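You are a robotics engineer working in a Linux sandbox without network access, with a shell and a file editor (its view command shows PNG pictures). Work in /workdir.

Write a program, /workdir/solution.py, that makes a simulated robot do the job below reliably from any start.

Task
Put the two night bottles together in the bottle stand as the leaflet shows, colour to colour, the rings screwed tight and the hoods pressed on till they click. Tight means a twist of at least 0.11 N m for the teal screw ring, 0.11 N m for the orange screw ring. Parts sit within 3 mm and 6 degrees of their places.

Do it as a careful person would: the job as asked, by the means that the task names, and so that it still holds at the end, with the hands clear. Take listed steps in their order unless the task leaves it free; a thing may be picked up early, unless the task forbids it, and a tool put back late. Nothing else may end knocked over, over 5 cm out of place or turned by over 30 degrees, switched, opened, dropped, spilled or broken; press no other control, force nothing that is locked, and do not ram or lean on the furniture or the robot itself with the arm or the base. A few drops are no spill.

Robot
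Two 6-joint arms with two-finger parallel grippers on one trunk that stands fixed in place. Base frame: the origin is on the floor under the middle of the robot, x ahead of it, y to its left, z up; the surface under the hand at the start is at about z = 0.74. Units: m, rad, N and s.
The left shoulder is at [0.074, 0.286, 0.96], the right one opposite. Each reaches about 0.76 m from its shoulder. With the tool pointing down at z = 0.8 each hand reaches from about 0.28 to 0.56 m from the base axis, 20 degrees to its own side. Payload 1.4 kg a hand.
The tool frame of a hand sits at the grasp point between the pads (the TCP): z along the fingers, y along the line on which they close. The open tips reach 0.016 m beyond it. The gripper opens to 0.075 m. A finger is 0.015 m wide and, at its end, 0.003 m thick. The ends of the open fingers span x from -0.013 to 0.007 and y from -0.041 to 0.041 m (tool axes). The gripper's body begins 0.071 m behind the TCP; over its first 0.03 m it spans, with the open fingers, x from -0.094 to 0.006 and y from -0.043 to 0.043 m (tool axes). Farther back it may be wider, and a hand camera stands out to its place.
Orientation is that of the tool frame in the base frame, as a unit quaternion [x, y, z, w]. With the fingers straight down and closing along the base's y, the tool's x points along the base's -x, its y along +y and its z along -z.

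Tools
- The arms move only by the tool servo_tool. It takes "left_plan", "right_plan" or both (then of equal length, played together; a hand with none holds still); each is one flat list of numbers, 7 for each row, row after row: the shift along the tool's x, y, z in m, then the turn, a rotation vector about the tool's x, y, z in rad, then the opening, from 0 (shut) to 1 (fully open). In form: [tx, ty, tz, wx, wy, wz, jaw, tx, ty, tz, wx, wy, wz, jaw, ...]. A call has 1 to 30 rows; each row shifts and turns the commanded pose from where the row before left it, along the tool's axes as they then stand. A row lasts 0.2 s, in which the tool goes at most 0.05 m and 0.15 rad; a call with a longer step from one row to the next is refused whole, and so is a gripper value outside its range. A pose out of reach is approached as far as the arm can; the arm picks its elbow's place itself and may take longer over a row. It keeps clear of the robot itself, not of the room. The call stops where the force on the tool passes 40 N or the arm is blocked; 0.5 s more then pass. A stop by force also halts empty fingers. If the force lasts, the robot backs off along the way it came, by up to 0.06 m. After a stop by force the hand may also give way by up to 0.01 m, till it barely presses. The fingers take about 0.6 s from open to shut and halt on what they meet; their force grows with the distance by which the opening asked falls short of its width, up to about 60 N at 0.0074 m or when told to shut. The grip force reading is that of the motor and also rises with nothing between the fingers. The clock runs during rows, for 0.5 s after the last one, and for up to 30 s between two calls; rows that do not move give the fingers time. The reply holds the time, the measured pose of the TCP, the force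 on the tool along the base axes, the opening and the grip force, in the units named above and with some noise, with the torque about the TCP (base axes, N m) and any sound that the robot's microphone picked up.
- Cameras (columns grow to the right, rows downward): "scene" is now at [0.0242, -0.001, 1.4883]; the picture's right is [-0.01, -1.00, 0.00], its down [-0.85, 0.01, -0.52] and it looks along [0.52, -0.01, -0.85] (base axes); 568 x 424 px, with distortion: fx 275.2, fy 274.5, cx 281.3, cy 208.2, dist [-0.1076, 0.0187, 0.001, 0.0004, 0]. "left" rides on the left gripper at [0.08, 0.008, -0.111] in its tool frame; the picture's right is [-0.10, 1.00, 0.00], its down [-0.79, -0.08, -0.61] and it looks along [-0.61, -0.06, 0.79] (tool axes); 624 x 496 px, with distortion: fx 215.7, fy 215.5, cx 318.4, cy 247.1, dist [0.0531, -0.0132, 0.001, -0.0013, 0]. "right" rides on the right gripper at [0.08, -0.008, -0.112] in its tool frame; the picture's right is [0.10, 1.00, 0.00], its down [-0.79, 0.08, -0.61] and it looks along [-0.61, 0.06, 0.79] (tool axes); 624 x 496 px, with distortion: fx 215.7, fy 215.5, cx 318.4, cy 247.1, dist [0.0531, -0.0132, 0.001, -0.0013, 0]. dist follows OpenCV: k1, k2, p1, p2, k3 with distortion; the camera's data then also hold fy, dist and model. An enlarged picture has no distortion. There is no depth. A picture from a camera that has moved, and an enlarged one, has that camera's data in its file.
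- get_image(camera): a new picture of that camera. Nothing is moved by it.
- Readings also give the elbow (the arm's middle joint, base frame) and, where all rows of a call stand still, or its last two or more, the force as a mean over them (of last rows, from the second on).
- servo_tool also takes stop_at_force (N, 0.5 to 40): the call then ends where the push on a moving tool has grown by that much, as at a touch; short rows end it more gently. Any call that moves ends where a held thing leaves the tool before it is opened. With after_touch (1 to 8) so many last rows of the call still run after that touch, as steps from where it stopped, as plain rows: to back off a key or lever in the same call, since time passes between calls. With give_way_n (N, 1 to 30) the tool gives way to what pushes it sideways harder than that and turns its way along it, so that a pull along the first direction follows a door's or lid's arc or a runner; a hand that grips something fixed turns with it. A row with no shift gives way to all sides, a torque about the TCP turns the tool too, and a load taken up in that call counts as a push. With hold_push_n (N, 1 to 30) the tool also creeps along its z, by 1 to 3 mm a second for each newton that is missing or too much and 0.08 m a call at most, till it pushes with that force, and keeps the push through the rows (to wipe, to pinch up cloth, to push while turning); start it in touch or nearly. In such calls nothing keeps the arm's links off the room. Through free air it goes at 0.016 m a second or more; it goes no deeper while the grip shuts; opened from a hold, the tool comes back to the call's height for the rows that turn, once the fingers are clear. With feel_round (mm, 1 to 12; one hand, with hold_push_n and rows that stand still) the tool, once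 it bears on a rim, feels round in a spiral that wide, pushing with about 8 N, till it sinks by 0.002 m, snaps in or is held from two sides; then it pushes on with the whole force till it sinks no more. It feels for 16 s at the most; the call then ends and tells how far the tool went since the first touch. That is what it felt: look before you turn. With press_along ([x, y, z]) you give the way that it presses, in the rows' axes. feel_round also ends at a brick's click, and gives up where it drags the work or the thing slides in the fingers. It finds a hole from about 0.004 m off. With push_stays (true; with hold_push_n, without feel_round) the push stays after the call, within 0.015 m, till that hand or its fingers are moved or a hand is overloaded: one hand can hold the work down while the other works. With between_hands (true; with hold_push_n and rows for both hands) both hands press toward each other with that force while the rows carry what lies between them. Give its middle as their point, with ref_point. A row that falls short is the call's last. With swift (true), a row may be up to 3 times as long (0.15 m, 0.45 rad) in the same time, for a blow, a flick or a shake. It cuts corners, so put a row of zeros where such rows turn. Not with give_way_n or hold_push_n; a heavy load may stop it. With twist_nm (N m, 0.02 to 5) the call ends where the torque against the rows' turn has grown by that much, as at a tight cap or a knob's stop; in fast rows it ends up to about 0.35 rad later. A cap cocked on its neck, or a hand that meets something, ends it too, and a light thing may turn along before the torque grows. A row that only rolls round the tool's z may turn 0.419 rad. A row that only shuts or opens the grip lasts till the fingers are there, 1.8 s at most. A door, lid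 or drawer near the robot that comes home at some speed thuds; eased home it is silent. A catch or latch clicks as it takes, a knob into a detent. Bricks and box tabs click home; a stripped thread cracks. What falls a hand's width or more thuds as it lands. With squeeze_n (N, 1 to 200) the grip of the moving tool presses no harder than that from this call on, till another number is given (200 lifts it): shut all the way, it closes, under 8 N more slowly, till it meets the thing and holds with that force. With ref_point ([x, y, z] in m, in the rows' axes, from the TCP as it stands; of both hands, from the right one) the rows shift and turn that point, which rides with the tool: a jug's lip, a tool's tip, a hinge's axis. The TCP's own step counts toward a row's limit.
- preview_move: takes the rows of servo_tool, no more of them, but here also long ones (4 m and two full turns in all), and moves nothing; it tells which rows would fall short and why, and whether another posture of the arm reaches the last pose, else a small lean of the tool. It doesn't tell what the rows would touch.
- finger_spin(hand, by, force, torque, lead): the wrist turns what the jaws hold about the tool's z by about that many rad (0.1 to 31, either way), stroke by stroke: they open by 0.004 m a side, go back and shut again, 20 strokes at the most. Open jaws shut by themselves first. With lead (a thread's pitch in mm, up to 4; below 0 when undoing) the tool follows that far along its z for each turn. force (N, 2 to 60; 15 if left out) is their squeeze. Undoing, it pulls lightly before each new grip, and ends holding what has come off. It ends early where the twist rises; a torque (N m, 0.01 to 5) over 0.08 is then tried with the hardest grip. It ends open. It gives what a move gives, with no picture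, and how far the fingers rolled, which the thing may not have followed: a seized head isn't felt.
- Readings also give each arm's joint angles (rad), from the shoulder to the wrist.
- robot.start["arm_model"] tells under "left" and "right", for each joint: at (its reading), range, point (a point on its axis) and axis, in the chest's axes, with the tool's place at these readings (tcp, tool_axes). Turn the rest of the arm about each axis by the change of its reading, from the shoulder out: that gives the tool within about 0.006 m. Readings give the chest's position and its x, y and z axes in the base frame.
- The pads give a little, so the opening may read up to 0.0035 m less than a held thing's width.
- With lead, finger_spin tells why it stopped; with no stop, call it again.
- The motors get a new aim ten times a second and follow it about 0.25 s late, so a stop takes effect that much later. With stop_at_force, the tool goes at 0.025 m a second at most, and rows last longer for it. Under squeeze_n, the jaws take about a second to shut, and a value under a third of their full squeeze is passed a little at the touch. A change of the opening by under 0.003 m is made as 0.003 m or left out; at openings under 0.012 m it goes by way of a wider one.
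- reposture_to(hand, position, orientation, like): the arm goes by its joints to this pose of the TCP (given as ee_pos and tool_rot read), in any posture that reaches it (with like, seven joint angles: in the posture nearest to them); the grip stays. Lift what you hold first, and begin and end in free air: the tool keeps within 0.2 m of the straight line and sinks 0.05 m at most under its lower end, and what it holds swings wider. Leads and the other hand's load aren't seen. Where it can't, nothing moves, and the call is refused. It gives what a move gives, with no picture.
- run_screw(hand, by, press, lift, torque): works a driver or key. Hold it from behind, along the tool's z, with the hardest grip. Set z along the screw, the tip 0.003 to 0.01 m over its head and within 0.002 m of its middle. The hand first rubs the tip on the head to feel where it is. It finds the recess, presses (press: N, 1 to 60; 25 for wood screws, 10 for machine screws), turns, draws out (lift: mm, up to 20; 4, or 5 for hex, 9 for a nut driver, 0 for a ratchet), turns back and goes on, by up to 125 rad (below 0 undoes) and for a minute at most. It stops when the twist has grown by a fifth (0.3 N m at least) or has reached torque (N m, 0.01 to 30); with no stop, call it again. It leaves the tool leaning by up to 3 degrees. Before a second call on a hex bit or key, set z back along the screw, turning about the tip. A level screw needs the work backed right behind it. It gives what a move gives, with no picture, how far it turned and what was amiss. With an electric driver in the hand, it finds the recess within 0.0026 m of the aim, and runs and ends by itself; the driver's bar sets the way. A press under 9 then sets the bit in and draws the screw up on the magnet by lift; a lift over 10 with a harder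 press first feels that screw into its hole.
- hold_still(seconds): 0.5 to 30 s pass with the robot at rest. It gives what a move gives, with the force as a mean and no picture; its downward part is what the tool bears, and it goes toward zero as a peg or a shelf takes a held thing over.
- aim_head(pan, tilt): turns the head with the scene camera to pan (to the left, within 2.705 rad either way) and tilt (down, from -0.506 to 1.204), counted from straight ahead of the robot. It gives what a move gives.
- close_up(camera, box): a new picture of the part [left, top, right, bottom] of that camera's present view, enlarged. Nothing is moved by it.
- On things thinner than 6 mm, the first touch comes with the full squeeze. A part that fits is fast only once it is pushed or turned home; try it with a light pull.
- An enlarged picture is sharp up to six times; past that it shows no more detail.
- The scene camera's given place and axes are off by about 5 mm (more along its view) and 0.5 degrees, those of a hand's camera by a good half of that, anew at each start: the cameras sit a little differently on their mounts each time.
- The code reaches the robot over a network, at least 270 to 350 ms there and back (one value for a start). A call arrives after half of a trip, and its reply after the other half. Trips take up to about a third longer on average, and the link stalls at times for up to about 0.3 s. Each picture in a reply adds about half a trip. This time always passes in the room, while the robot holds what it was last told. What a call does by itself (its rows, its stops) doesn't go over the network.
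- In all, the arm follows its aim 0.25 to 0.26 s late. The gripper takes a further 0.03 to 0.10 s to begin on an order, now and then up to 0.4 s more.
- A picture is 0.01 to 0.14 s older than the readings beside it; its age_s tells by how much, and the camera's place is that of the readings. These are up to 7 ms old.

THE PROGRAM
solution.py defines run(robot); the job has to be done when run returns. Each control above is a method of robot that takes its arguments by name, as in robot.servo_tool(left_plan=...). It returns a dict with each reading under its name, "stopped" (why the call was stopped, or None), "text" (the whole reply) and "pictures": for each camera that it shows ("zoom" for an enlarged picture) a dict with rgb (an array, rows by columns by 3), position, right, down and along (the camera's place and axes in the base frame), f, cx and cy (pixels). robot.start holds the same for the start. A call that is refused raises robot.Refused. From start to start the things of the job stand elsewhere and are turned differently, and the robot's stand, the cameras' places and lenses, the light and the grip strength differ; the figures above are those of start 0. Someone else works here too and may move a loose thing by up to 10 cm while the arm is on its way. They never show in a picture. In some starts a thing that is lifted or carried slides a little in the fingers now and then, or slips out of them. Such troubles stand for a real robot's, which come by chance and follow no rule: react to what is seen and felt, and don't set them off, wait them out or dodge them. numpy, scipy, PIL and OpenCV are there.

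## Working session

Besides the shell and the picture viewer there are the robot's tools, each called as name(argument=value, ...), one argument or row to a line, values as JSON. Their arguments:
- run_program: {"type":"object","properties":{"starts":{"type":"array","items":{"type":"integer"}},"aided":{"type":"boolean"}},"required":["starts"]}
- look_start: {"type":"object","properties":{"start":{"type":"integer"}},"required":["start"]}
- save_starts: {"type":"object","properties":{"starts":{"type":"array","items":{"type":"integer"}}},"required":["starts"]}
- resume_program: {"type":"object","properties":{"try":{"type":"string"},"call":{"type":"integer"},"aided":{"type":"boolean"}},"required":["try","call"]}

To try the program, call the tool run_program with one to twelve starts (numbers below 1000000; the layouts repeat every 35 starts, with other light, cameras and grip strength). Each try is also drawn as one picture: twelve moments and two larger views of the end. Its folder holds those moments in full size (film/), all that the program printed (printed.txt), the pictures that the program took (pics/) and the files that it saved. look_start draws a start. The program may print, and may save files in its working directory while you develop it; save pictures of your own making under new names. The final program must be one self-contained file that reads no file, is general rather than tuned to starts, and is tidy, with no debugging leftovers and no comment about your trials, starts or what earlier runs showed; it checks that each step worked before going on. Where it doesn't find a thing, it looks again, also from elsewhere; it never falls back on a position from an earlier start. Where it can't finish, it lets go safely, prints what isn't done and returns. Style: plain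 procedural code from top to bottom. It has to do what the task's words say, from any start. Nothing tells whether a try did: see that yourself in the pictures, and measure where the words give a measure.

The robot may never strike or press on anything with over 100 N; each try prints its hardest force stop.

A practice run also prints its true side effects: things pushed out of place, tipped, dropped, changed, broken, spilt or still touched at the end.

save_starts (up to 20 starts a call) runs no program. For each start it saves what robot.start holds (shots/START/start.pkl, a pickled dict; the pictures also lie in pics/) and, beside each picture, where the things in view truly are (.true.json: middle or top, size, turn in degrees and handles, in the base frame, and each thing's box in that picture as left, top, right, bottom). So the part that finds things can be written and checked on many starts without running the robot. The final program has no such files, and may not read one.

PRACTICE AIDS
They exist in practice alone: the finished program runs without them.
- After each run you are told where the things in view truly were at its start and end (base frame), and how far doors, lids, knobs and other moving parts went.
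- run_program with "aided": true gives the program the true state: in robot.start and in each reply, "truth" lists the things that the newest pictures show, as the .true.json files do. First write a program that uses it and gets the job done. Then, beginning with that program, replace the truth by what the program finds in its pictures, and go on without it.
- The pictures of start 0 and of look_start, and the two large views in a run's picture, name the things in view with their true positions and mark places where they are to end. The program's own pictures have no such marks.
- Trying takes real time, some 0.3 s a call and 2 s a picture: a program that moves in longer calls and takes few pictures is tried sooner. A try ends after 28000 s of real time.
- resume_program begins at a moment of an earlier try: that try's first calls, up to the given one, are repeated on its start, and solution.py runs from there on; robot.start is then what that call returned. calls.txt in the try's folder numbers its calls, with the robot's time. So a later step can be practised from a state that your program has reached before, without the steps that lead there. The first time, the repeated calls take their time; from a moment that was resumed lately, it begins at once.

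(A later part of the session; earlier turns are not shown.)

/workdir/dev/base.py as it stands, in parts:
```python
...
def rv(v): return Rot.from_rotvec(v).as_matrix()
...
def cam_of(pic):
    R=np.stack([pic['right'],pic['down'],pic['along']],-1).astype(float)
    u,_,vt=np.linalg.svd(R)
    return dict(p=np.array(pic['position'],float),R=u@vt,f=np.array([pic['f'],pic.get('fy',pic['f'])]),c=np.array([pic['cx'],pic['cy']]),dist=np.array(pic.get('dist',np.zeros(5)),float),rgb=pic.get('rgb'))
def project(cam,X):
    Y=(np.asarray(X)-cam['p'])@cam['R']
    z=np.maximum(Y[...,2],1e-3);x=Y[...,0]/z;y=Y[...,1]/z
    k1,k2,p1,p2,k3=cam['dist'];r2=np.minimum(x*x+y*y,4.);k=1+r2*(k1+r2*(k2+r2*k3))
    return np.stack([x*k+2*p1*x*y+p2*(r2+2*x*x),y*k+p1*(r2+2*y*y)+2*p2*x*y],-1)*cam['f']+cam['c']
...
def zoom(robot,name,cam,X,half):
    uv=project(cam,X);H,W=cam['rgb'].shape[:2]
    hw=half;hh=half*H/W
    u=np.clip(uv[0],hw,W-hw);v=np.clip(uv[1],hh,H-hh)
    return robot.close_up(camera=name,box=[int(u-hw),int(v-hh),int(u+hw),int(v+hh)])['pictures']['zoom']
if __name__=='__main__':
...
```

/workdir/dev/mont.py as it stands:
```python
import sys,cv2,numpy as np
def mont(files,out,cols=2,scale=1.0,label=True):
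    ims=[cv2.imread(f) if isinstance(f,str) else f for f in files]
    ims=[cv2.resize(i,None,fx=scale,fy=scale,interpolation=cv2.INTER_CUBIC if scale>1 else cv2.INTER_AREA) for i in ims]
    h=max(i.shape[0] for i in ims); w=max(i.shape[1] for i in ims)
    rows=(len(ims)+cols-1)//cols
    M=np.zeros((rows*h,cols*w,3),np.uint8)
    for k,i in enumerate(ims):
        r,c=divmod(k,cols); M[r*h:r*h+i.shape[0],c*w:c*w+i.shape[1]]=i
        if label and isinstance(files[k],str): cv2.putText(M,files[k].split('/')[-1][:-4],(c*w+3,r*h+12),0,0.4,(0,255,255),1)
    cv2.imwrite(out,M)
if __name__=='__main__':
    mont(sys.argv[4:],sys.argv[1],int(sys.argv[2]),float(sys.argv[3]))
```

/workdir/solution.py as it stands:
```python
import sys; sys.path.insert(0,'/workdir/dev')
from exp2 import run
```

```bash
cd /workdir; ls runs; for R in $(ls -d runs/* | tail -2); do cat $R/printed.txt; ls $R/pics | grep png | tr '\n' ' '; ls -l --time-style=full-iso $R/log.pkl $R/solution.py; done
```

```text
002_start1
004_start0
005_start0
006_start0
006_start33
skip vent tube
000_left.png 000_right.png 000_scene.png 003_scene.png 004_zoom.png 005_zoom.png 006_zoom.png 007_zoom.png 008_zoom.png 009_zoom.png 010_zoom.png 011_zoom.png 012_zoom.png 013_zoom.png 014_zoom.png 016_zoom.png 018_left.png 019_zoom.png 022_left.png 023_zoom.png 026_left.png 027_zoom.png 029_left.png 030_zoom.png 033_left.png 035_left.png 038_left.png 040_left.png 043_left.png 046_left.png 049_left.png 052_left.png 054_left.png 057_left.png 060_left.png 062_left.png 065_left.png 067_left.png 070_left.png 072_left.png 076_right.png 077_zoom.png 079_right.png 080_zoom.png 083_right.png 084_zoom.png 086_right.png 087_zoom.png 090_right.png 091_zoom.png 093_right.png 094_zoom.png 097_right.png 098_zoom.png 100_right.png 101_zoom.png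 104_right.png 106_right.png 108_right.png 111_right.png 113_right.png 116_right.png 118_right.png 121_right.png 123_right.png 125_right.png 128_right.png 130_right.png 132_right.png 135_right.png 137_right.png 139_right.png -rw-r--r-- 1 agent agent 64316072 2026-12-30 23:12:13.290733811 +0000 runs/006_start0/log.pkl
-rw-r--r-- 1 agent agent       67 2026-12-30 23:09:56.107746695 +0000 runs/006_start0/solution.py
000_left.png 000_right.png 000_scene.png 003_scene.png 004_zoom.png 005_zoom.png 006_zoom.png 007_zoom.png 008_zoom.png 009_zoom.png 010_zoom.png 011_zoom.png 012_zoom.png 013_zoom.png 014_zoom.png 017_left.png 018_zoom.png 020_left.png 021_zoom.png 024_left.png 025_zoom.png 027_left.png 028_zoom.png 031_left.png 032_zoom.png 034_left.png 035_zoom.png 038_left.png 040_left.png 043_left.png 045_left.png 048_left.png 051_left.png 054_left.png 057_left.png 059_left.png 062_left.png 064_left.png 067_left.png 069_left.png 072_left.png 074_left.png 077_left.png 081_right.png 082_zoom.png 084_right.png 085_zoom.png 088_right.png 089_zoom.png 091_right.png 092_zoom.png 095_right.png 096_zoom.png 098_right.png 099_zoom.png 102_right.png 104_right.png 106_right.png 109_right.png 111_right.png 114_right.png 116_right.png 119_right.png 121_right.png 123_right.png 126_right.png 128_right.png 130_right.png 133_right.png 135_right.png 137_right.png -rw-r--r-- 1 agent agent 63597682 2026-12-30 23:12:09.974733690 +0000 runs/006_start33/log.pkl
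-rw-r--r-- 1 agent agent       67 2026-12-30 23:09:56.194870379 +0000 runs/006_start33/solution.py
```

```bash
cd /workdir; P=runs/006_start0/pics; python3 dev/mont.py v/a.png 3 1 $P/018_left.png $P/019_zoom.png $P/023_zoom.png $P/027_zoom.png $P/030_zoom.png $P/077_zoom.png $P/080_zoom.png $P/084_zoom.png $P/101_zoom.png; python3 dev/mont.py v/b.png 4 0.75 $(ls $P/*left.png | tail -12); df -h /workdir | tail -1; free -g
```

```text
/dev/vda        252G  1.7G   80G   3% /
               total        used        free      shared  buff/cache   available
Mem:               3           0           3           0           0           3
Swap:              0           0           0
```

View /workdir/v/a.png

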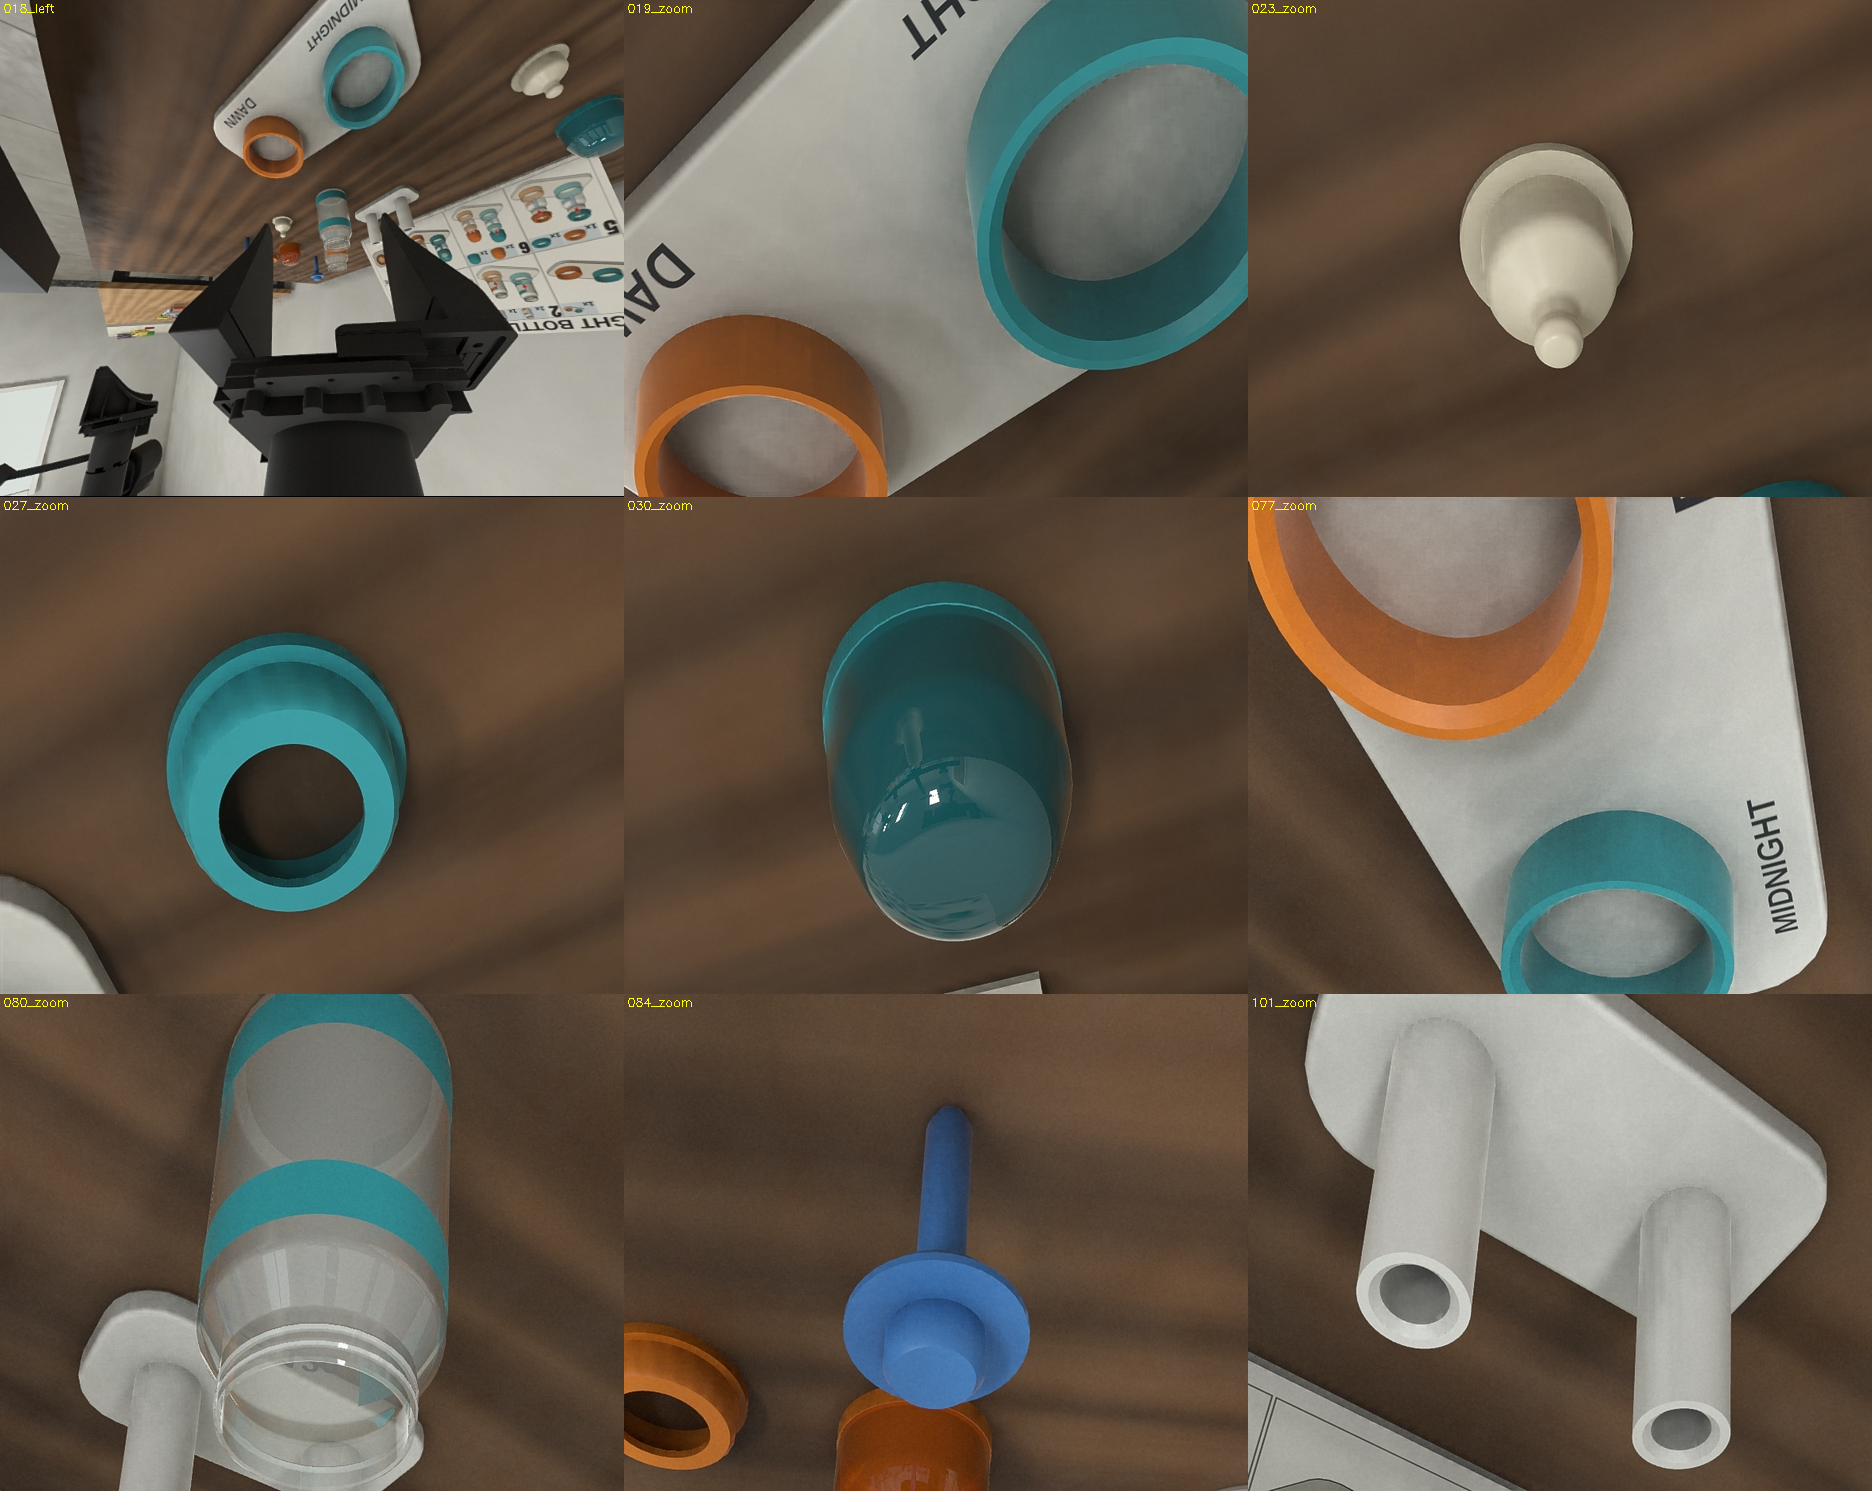

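View /workdir/v/b.png

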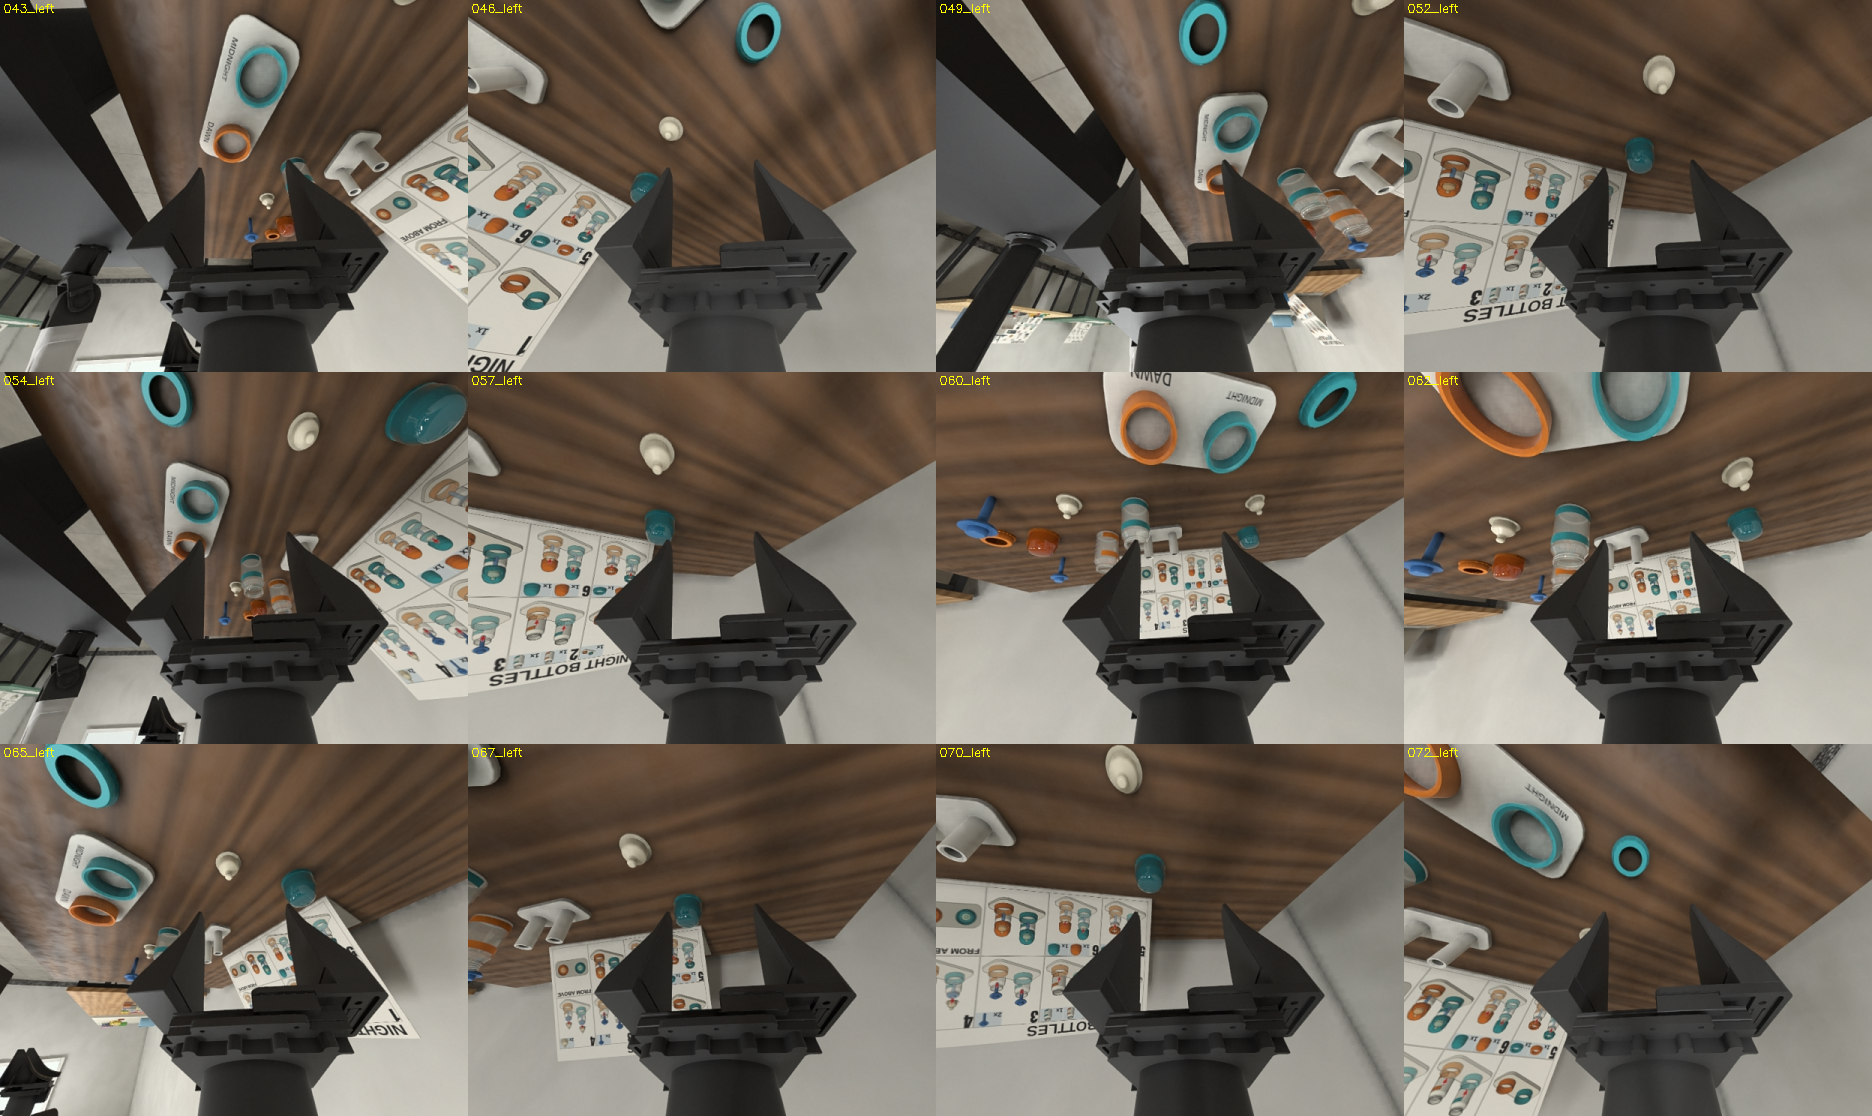

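```bash
cd /workdir; cat > dev/vis0.py <<'EOF'
from base import *
PROF={
 'ring':[(22,0),(28.5,0),(28.5,3),(25,3),(25,17),(17,17),(17,15),(22,15),(22,0)],
 'teat':[(0,0),(21,0),(21,2.5),(15.5,2.5),(15.5,14),(12,21),(5,27),(4.5,30),(5.3,34),(4,37),(0,38)],
 'tube':[(0,0),(2.5,0),(5.5,7),(5.5,66.5),(21,66.5),(21,68.5),(10.5,68.5),(10.5,79),(0,79)],
 'hood':[(0,0),(29,0),(29,5),(28,5.5),(27,25),(25,40),(21,49),(13,54),(0,54)],
 'bottle':[(0,0),(25,0),(27.5,3),(27.5,72),(20.5,84),(20.5,100),(0,100)],
 'socket':[(28.5,10),(33,10),(33,36),(30.5,36),(28.5,33),(28.5,10)],
}
MARKS={'bottle':[(27.5,6),(27.5,18),(27.5,52),(27.5,64)]}
def shape(prof,marks=(),clear=False):
    v=np.array(prof,float)/1000;d=np.diff(v,axis=0);L=np.linalg.norm(d,axis=1);n=np.stack([d[:,1],-d[:,0]],-1)/L[:,None]
    solid=np.zeros((440,160),np.uint8);cv2.fillPoly(solid,[np.round(v*4000*16).astype(np.int32)],1,shift=4)
    solid=cv2.erode(solid,np.ones((3,3),np.uint8))
    return dict(v=v,n=n,L=L,solid=solid,marks=np.array(marks,float).reshape(-1,2)/1000,closed=v[0,0]>0,clear=clear,r=v[:,0].max(),h=v[:,1].max())
def inside(sh,Y):
    r=(np.hypot(Y[...,0],Y[...,1])*4000+.5).astype(int);h=(Y[...,2]*4000+.5).astype(int)
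    okk=(r<160)&(h>=0)&(h<440)
    return okk&(sh['solid'][np.clip(h,0,439),np.minimum(r,159)]>0)
def contour(sh,C,step=.002):
    """points, tangents, (vertex, fraction, phi), silhouette flag in the part's frame for a camera at C"""
    v,n=sh['v'],sh['n'];rho=np.hypot(C[0],C[1])+1e-9;a0=np.arctan2(C[1],C[0]);out=[]
    K=len(n)
    for i in range(K):
        if abs(n[i,0])>1e-3:
            c=(v[i,0]-n[i,1]*(C[2]-v[i,1])/n[i,0])/rho
            if abs(c)<1 and sh['L'][i]>.0012:
                m=max(1,int(sh['L'][i]/step));t=(np.arange(m)+.5)/m
                for s in (1,-1): out.append(np.stack([np.full(m,i),t,np.full(m,a0+s*np.arccos(c)),np.ones(m),np.zeros(m)],-1))
        if v[i,0]>0 and (i>0 or sh['closed']):
            m=max(8,int(2*np.pi*v[i,0]/step));ph=np.arange(m)*2*np.pi/m
            f=[n[k,0]*(rho*np.cos(ph)-v[i,0])+n[k,1]*(C[2]-v[i,1])>0 for k in (i-1,i)]
            convex=n[i-1,0]*n[i,1]-n[i-1,1]*n[i,0]>0
            sil=(f[0]!=f[1])&convex;cr=f[0]&f[1]&(n[i-1]@n[i]<.75)
            k=sil|cr;out.append(np.stack([np.full(m,i),np.zeros(m),ph+a0,sil,np.ones(m)],-1)[k])
    for j,(r,h) in enumerate(sh['marks']):
        ph=np.arange(-1.2,1.2,step/r);m=len(ph);out.append(np.stack([np.full(m,K+1+j),np.zeros(m),ph+a0,np.zeros(m),np.ones(m)],-1))
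    A=np.concatenate(out);P,T=cpoints(sh,A)
    D=C-P;D/=np.linalg.norm(D,axis=1)[:,None]
    hid=inside(sh,P[:,None]+D[:,None]*np.arange(.0012,.09,.0012)[:,None]).any(1)
    return P[~hid],T[~hid],A[~hid]
def cpoints(sh,A):
    V=np.concatenate([sh['v'],sh['marks'],[[0,0]]]);i=A[:,0].astype(int);t=A[:,1:2]
    rh=V[i]*(1-t)+V[i+1]*t;c,s=np.cos(A[:,2]),np.sin(A[:,2]);d=V[i+1]-V[i]
    P=np.stack([rh[:,0]*c,rh[:,0]*s,rh[:,1]],-1)
    T=np.where(A[:,4:5]>0,np.stack([-s,c,0*c],-1),np.stack([d[:,0]*c,d[:,0]*s,d[:,1]],-1))
    return P,T/np.linalg.norm(T,axis=1)[:,None]
def prep(cam,blur=.8):
    im=cv2.GaussianBlur(cam['rgb'].astype(np.float32),(0,0),blur)
    l=np.log(im+20)
    o=np.stack([l.mean(2)*.7,(l[...,0]-l[...,1])*1.3,(l[...,0]+l[...,1])/2-l[...,2]],-1)
    cam['gx']=cv2.Sobel(o,cv2.CV_32F,1,0,scale=1/8);cam['gy']=cv2.Sobel(o,cv2.CV_32F,0,1,scale=1/8)
    return cam
def sample(im,uv): 
    s=uv.shape[:-1];u=uv.reshape(-1,s[-1],2).astype(np.float32)
    return cv2.remap(im,u[...,0],u[...,1],cv2.INTER_LINEAR,borderValue=0).reshape(*s,-1)
def strength(cam,uv,n): return np.linalg.norm(sample(cam['gx'],uv)*n[...,0:1]+sample(cam['gy'],uv)*n[...,1:2],axis=-1)
def normals(cam,P,T):
    uv=project(cam,P);t=project(cam,P+T*1e-4)-uv;t/=np.linalg.norm(t,axis=1)[:,None]+1e-12
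    return uv,np.stack([t[:,1],-t[:,0]],-1)
def edges(cam,uv,n,sig):
    s=np.arange(-np.ceil(2.5*sig+1),np.ceil(2.5*sig+1)+.1,.5)
    g=strength(cam,uv[:,None]+n[:,None]*s[:,None],n[:,None])
    pk=(g[:,1:-1]>=g[:,:-2])&(g[:,1:-1]>g[:,2:])
    sc=pk*np.minimum(g[:,1:-1],.06)*np.exp(-.5*(s[1:-1]/sig)**2);k=sc.argmax(1)+1;i=np.arange(len(uv))
    w=np.clip(g[i,k]/.04,0,1)*(sc.max(1)>0)
    m=np.exp(-.5*((s-s[k][:,None])/1.)**2)*g**2
    return (m*s).sum(1)/(m.sum(1)+1e-12),w
def shift(cam,uv,n,rad,step):
    g=np.arange(-rad,rad+.1,step);D=np.stack(np.meshgrid(g,g),-1).reshape(-1,2)
    sc=np.minimum(strength(cam,uv[None]+D[:,None],n[None]),.05).mean(1)
    return D[sc.argmax()],sc.max()
def moved(cam,d,piv):
    c=dict(cam);R=rv(d[3:]);c['R']=R@cam['R'];c['p']=piv+R@(cam['p']-piv)+d[:3];return c
def inview(cam,uv):
    H,W=cam['rgb'].shape[:2];return (uv[:,0]>3)&(uv[:,0]<W-4)&(uv[:,1]>3)&(uv[:,1]<H-4)
def kind(n): return {'stand':'socket'}.get(n.split()[-1],n.split()[-1])
def places(T,sx=.056,sy=0.0):
    out=[]
    for t in T:
        k=kind(t['name']);c=np.array([*t['centre'][:2],.74])
        if k=='socket':
            a=np.radians(t['yaw']);u=np.array([np.cos(a),np.sin(a),0]);w=np.array([-u[1],u[0],0])
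            out+=[(k,c+u*sx+w*sy),(k,c-u*sx+w*sy)]
        elif k in PROF and not t['tilt']: out.append((k,c))
    return out
def draw(cam,uvs,sc=1,col=(0,255,0)):
    im=cv2.resize(cam['rgb'][...,::-1].copy(),None,fx=sc,fy=sc,interpolation=cv2.INTER_CUBIC)
    for u in (uvs+.5)*sc-.5:
        if np.all(abs(u)<5000): cv2.circle(im,(int(u[0]*16),int(u[1]*16)),10,col,-1,cv2.LINE_AA,4)
    return im
EOF
cat > dev/model1.py <<'EOF'
import sys;sys.path.insert(0,'/workdir/dev')
from vis0 import *
from mont import mont
SH={k:shape(p,MARKS.get(k,())) for k,p in PROF.items()}
views=[]
for run in ('006_start0','006_start33'):
    L=pickle.load(open(f'/workdir/runs/{run}/log.pkl','rb'));T=L[0][2]['truth'];pl=places(T,.056,.012)
    for n,k,r in L:
        if n=='close_up':
            cam=prep(cam_of(r['pictures']['zoom']));H,W=cam['rgb'].shape[:2]
            d=[np.linalg.norm(project(cam,c+[0,0,SH[kk].__getitem__('h')/2])-[W/2,H/2]) for kk,c in pl]
            for j in np.argsort(d)[:2]:
                if d[j]>(60 if pl[j][0]!='socket' else 230) and j!=np.argmin(d): continue
                if d[j]>230 or (d[j]>120 and pl[j][0]!='socket'): continue
                views.append(dict(cam=cam,k=pl[j][0],c=pl[j][1],hand=k['camera']!='scene'))
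ims={}
for v in views:
    cam=v['cam'];sh=SH[v['k']]
    P,T,A=contour(sh,cam['p']-v['c']);uv,n=normals(cam,P+v['c'],T)
    D,s=shift(cam,uv,n,75 if v['hand'] else 30,2)
    mid=v['c']+[0,0,sh['h']/2];dist=(mid-cam['p'])@cam['R'][:,2]
    cam=dict(cam);cam['p']=cam['p']-cam['R'][:,:2]@D*dist/cam['f'][0]
    for sig in (6,4,3,2,2):
        P,T,A=contour(sh,cam['p']-v['c']);P+=v['c'];uv,n=normals(cam,P,T);e,w=edges(cam,uv,n,sig);w*=inview(cam,uv)
        J=np.stack([((project(moved(cam,1e-5*np.eye(6)[i],mid),P)-uv)*n).sum(1)/1e-5 for i in range(6)],-1)
        d=np.zeros(6)
        for it in range(5):
            ww=w/(1+((e-J@d)/sig)**2)
            d=np.linalg.solve(J.T@(J*ww[:,None])+np.diag(np.array([.002]*3+[.02 if v['hand'] else .0005]*3)**-2)*3,J.T@(ww*e))
        cam=moved(cam,d,mid)
    v['cam']=cam
    P,T,A=contour(sh,cam['p']-v['c']);uv=project(cam,P+v['c']);im=draw(cam,uv);m=project(cam,mid).astype(int);h=190 if v['hand'] else 100
    im=cv2.getRectSubPix(im,(2*h,2*h),(float(m[0]),float(m[1])));ims.setdefault(v['k'],[]).append(cv2.resize(im,(240,240)))
    for kk in ('gx','gy'): v['cam'].pop(kk)
pickle.dump(views,open('/workdir/dev/views.pkl','wb'))
print({k:len(v) for k,v in ims.items()})
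mont([i for k in ims for i in (ims[k]+[np.zeros((5,5,3),np.uint8)]*8)[:8]],'v/a.png',8)
EOF
python3 dev/model1.py
```

```text
{'socket': 8, 'bottle': 8, 'tube': 7, 'teat': 8, 'ring': 8, 'hood': 8}
```

View /workdir/v/a.png

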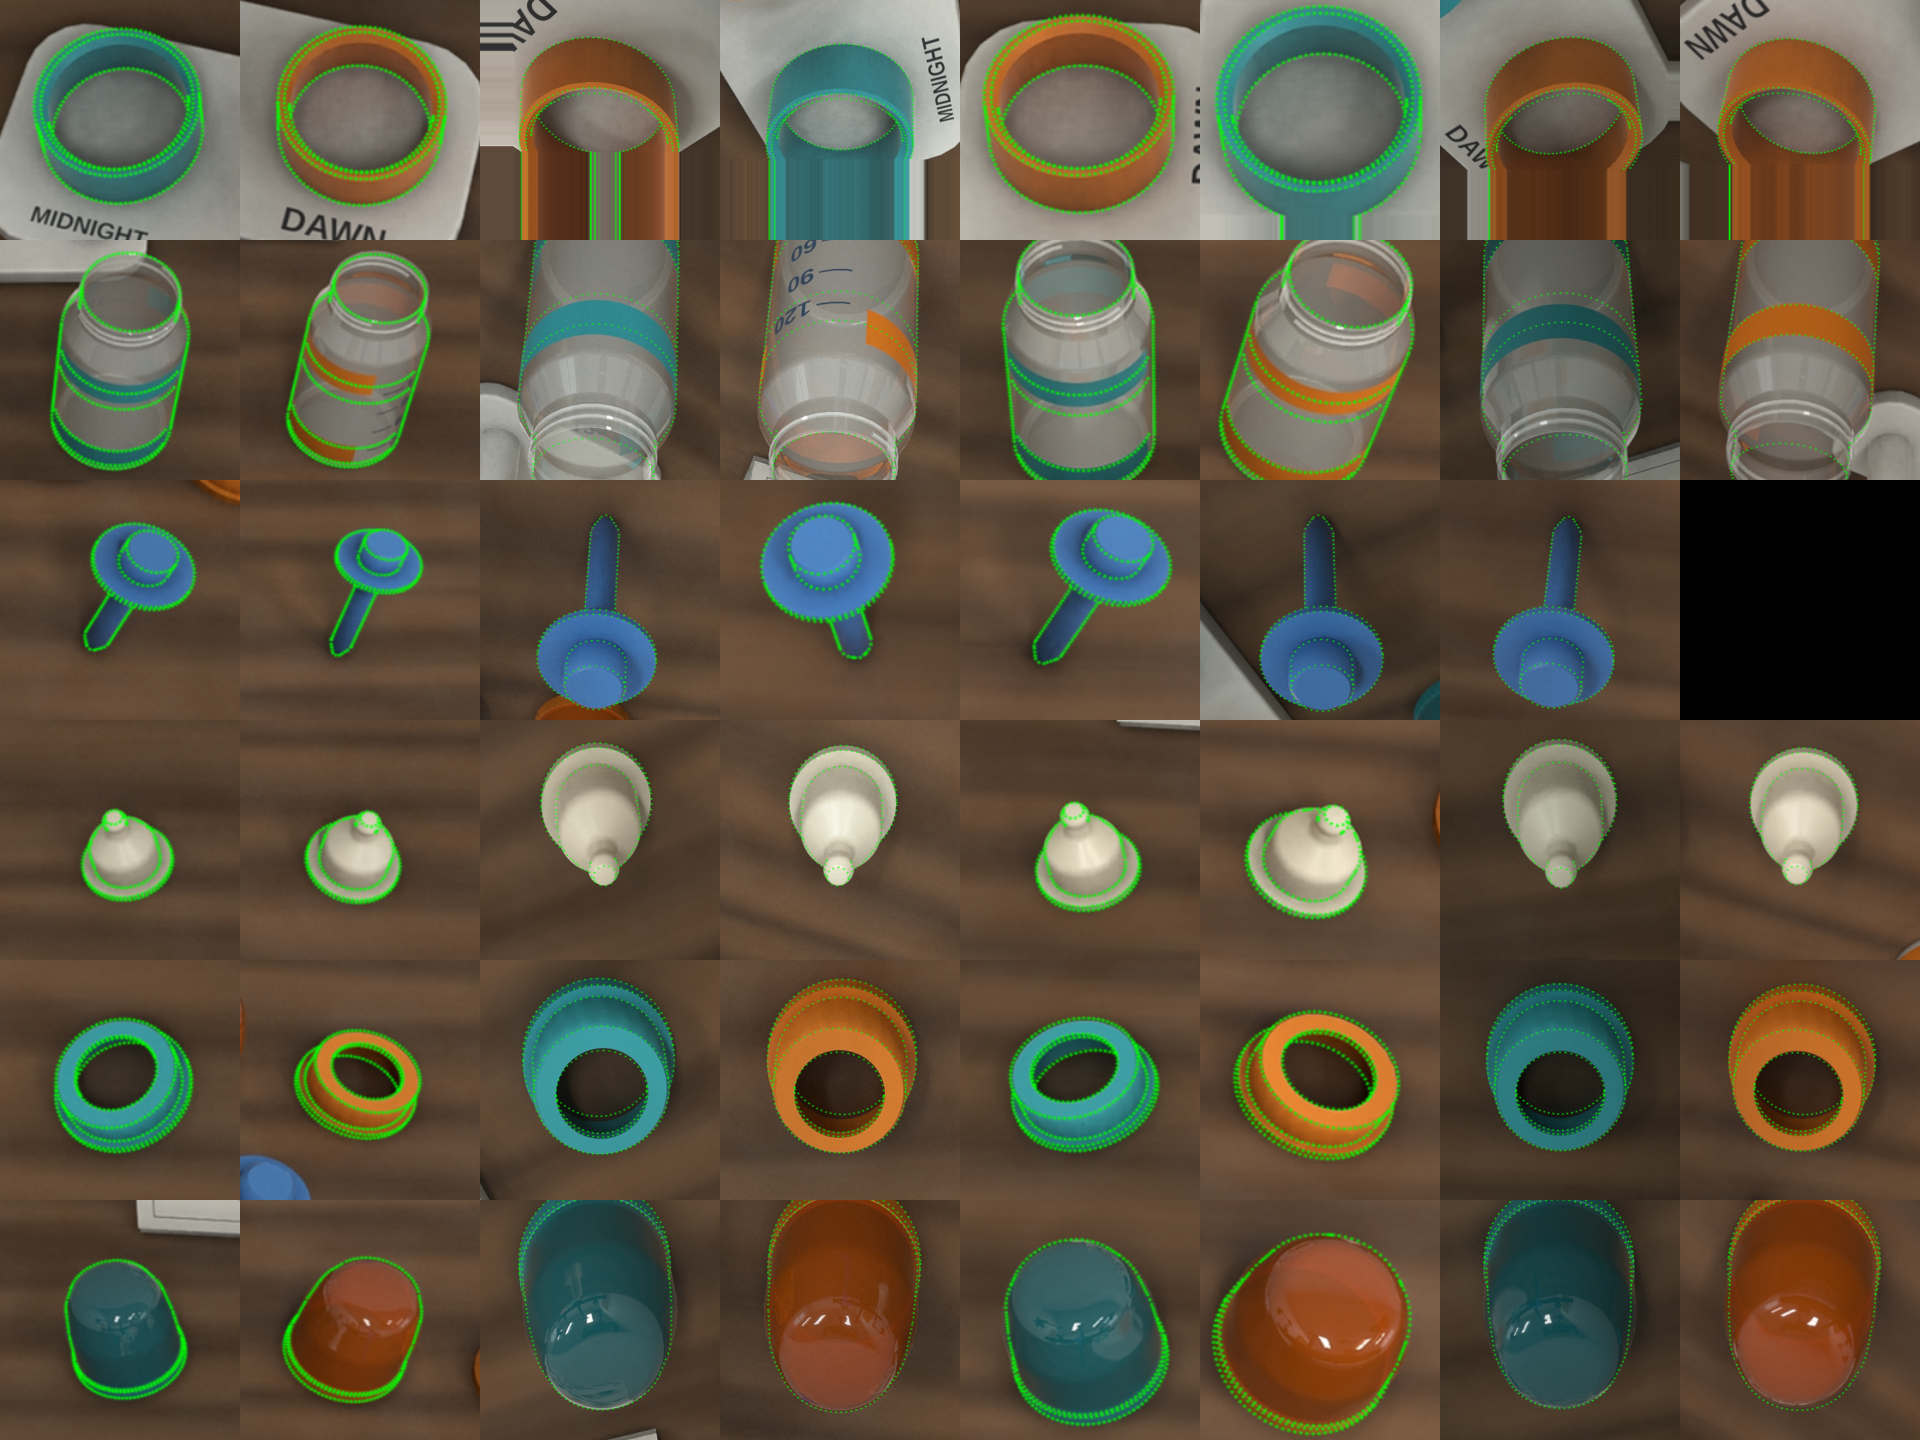

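```bash
cd /workdir; cat > dev/model2.py <<'EOF'
import sys;sys.path.insert(0,'/workdir/dev')
from vis0 import *
from mont import mont
views=pickle.load(open('/workdir/dev/views.pkl','rb'))
M={
 'ring':(lambda a:([(a[0],0),(28.5,0),(28.5,a[1]),(a[2],a[1]),(a[3],a[6]),(a[4],a[6]),(a[4],a[5]),(a[0],a[5]),(a[0],0)],[]),[22,3,25,25,17,15,17]),
 'teat':(lambda a:([(0,0),(21,0),(21,a[0]),(a[1],a[0]),(a[2],12),(a[3],17),(a[4],22),(a[5],27),(a[6],30),(a[7],33),(a[8],36),(2,a[9]),(0,a[9])],[]),[2.5,15.5,15.5,14.5,11,5,4.5,5.3,4.5,38]),
 'tube':(lambda a:([(0,0),(a[0],0),(a[1],a[6]),(a[1],a[2]),(21,a[2]),(21,a[3]),(a[4],a[3]),(a[4],a[7]-.8),(a[5],a[7]),(0,a[7])],[]),[2.5,5.5,66.5,68.5,10.5,9.7,6,79]),
 'hood':(lambda a:([(0,0),(29,0),(29,a[0]),(a[1],a[0]+.5),(a[2],18),(a[3],30),(a[4],40),(a[5],47),(a[6],52),(a[7],54),(0,54)],[]),[5,28,27.5,26.5,25,22,17,12]),
 'bottle':(lambda a:([(0,0),(a[0],0),(27.5,3),(27.5,a[1]),(a[2],a[3]),(a[2],a[8]),(0,a[8])],[(27.5,a[4]),(27.5,a[5]),(27.5,a[6]),(27.5,a[7])]),[25,74,20.5,84,4,16,57,69,100]),
 'socket':(lambda a:([(a[0],a[1]),(a[2],a[1]),(a[2],36),(a[3],36),(a[0],a[4]),(a[0],a[1])],[]),[28.5,10,33,30.5,33]),
}
ims=[]
for k,(f,a0) in M.items():
    a=np.array(a0,float);V=[v for v in views if v['k']==k]
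    for v in V: prep(v['cam']);v['d']=np.zeros(6)
    for sig in (6,5,4,3,3,2,2,1.5,1.5,1.5):
        sh=shape(*f(a));na=len(a);N=na+6*len(V);Js=[];es=[];ws=[]
        shs=[shape(*f(a+.01*np.eye(na)[i])) for i in range(na)]
        for j,v in enumerate(V):
            cam=v['cam'];mid=v['c']+[0,0,sh['h']/2]
            P,T,A=contour(sh,cam['p']-v['c'],.001);P+=v['c'];uv,n=normals(cam,P,T);e,w=edges(cam,uv,n,sig if v['hand'] else max(1,sig/2));w*=inview(cam,uv)
            J=np.zeros((len(P),N))
            for i in range(6): J[:,na+6*j+i]=((project(moved(cam,1e-5*np.eye(6)[i],mid),P)-uv)*n).sum(1)/1e-5
            for i in range(na): J[:,i]=((project(cam,cpoints(shs[i],A)[0]+v['c'])-uv)*n).sum(1)/.01
            Js.append(J);es.append(e);ws.append(w)
        J=np.concatenate(Js);e=np.concatenate(es);w=np.concatenate(ws);d=np.zeros(N)
        pr=np.concatenate([np.full(na,1.)]+[[.004]*3+[.03 if v['hand'] else .005]*3 for v in V])**-2*10
        x0=np.concatenate([(a-a0)*.1]+[np.r_[0,0,0,v['d'][3:]] for v in V])
        for it in range(6):
            ww=w/(1+((e-J@d)/(sig*.6))**2);d=np.linalg.solve(J.T@(J*ww[:,None])+np.diag(pr),J.T@(ww*e)-pr*x0)
        a+=d[:na]
        for j,v in enumerate(V): v['cam']=moved(v['cam'],d[na+6*j:na+6*j+6],v['c']+[0,0,sh['h']/2]);v['d']+=d[na+6*j:na+6*j+6]
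    print(k,np.round(a,2),np.median(abs(e)));sh=shape(*f(a))
    for v in V: print('   ',v['hand'],np.round(v['d'][:3]*1000,1),np.round(np.degrees(v['d'][3:]),1))
    for v in [[v for v in V if v['hand']][-1],[v for v in V if not v['hand']][-1]]:
        cam=v['cam'];P,T,A=contour(sh,cam['p']-v['c']);uv=project(cam,P+v['c']);m=(uv.min(0)+uv.max(0))/2;h=(uv.max(0)-uv.min(0)).max()/2+10;s=240/h
        im=draw(cam,uv,s);ims.append(cv2.getRectSubPix(im,(480,480),(float(m[0]*s),float(m[1]*s))))
mont(ims,'v/a.png',4)
EOF
python3 dev/model2.py
```

```text
ring [22.47  3.73 25.37 24.11 16.88 13.9  16.75] 0.36213403763923574
    False [ 2.2  1.2 -5.2] [ 0. -0.  0.]
    False [ 5.7 -4.6 -8.1] [ 0.  0. -0.]
    True [ 0.9 -0.3 -2. ] [ 1.5  1.8 -0. ]
    True [ 0.5 -0.1 -1.2] [ 1.   1.9 -0. ]
    False [ 2.7  1.5 -3.7] [ 0.1 -0.1  0. ]
    False [ 3.1 -2.5 -5.2] [ 0.  0. -0.]
    True [ 1.2  0.  -2.2] [0.6 1.3 0. ]
    True [ 0.7 -0.1 -1.6] [ 0.7  1.7 -0. ]
teat [ 2.56 15.94 15.11 15.5  11.95  5.01  1.9   4.52  5.79 38.  ] 0.30178605109457735
    False [-0.7 -0.3  1.4] [-0.   0.1 -0. ]
    False [-0.7  0.4  1.9] [ 0.   0.1 -0. ]
    True [-1.7  0.5  3.3] [ 0.3  1.1 -0. ]
    True [-1.7 -0.5  3. ] [-0.3  1.3 -0. ]
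    False [-3.7 -1.3  4.9] [-0.  0. -0.]
    False [-4.2  2.7  8. ] [ 0.1  0.  -0. ]
    True [-1.5  0.4  3. ] [ 0.3  1.1 -0. ]
    True [-1.8 -0.2  3.3] [-0.1  1.2 -0. ]
tube [ 2.76  5.73 66.26 68.06 11.43  9.7   5.63 78.07] 0.37617344062150304
    False [ 1.6 -1.4 -3.5] [ 0.1  0.  -0. ]
    False [ 7.5 -4.3 -8.7] [ 0.1  0.  -0. ]
    True [-0.5 -0.  -0.2] [0.  0.4 0. ]
    False [-0.  -0.  -0.8] [ 0.1  0.1 -0. ]
    False [-0.1 -0.1 -0.5] [ 0.2 -0.1  0. ]
    True [-0.5  0.3 -0.1] [ 0.2  0.4 -0. ]
    True [-0.4  0.  -0.3] [0.  0.4 0. ]
hood [ 7.01 29.21 27.29 27.85 24.44 22.27 17.37 12.  ] 0.41388271295587925
    False [ 3.7  1.4 -3.8] [-0. -0.  0.]
    False [ 2.6 -1.5 -2.7] [ 0. -0.  0.]
    True [0.1 0.  0.2] [ 0.1  0.7 -0. ]
    True [-0.1 -0.2  0.1] [ 0.5 -0.4  0. ]
    False [ 0.8  0.1 -0.8] [-0. -0. -0.]
    False [-0.7  0.4  2.5] [ 0.1  0.  -0. ]
    True [ 1.3 -0.4 -1.8] [0.2 1.4 0. ]
    True [-1.1  0.2  2.5] [-1.6  0.1 -0. ]
bottle [25.   76.15 20.02 84.71  2.97 19.15 57.45 71.01 99.26] 0.35842059022149264
    False [ 2.8 -0.7 -3.7] [ 0.1  0.1 -0. ]
    False [  8.   -2.8 -10.8] [ 0. -0.  0.]
    True [0.3 0.4 1.1] [-1.2  1.4 -0. ]
    True [ 0.7  0.3 -1.4] [-0.3  0.2  0. ]
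    False [-0.2 -0.   0.6] [ 0.1 -0.   0. ]
    False [ 0.2 -0.1  0. ] [ 0.1 -0.   0. ]
    True [ 1.3 -0.3 -1.4] [-0.3  1.1 -0. ]
    True [ 2.2  1.  -1.1] [-1.6  3.1  0. ]
socket [27.9  12.53 33.25 30.77 32.86] 0.10130063556082256
    False [0.5 0.1 0. ] [ 0.   0.1 -0. ]
    False [ 0.7 -0.1 -0.4] [ 0.1  0.  -0. ]
    True [-0.3  0.5  2.6] [ 0.7  0.2 -0. ]
    True [-0.2 -0.3  2.4] [-0.3  0.2  0. ]
    False [ 0.8  0.1 -0.3] [0. 0. 0.]
    False [-0.3 -0.1  1.2] [0. 0. 0.]
    True [-0.2  0.1  2.3] [ 0.2  0.5 -0. ]
    True [-0.2 -0.1  2.2] [-0.5  0.2  0. ]
```

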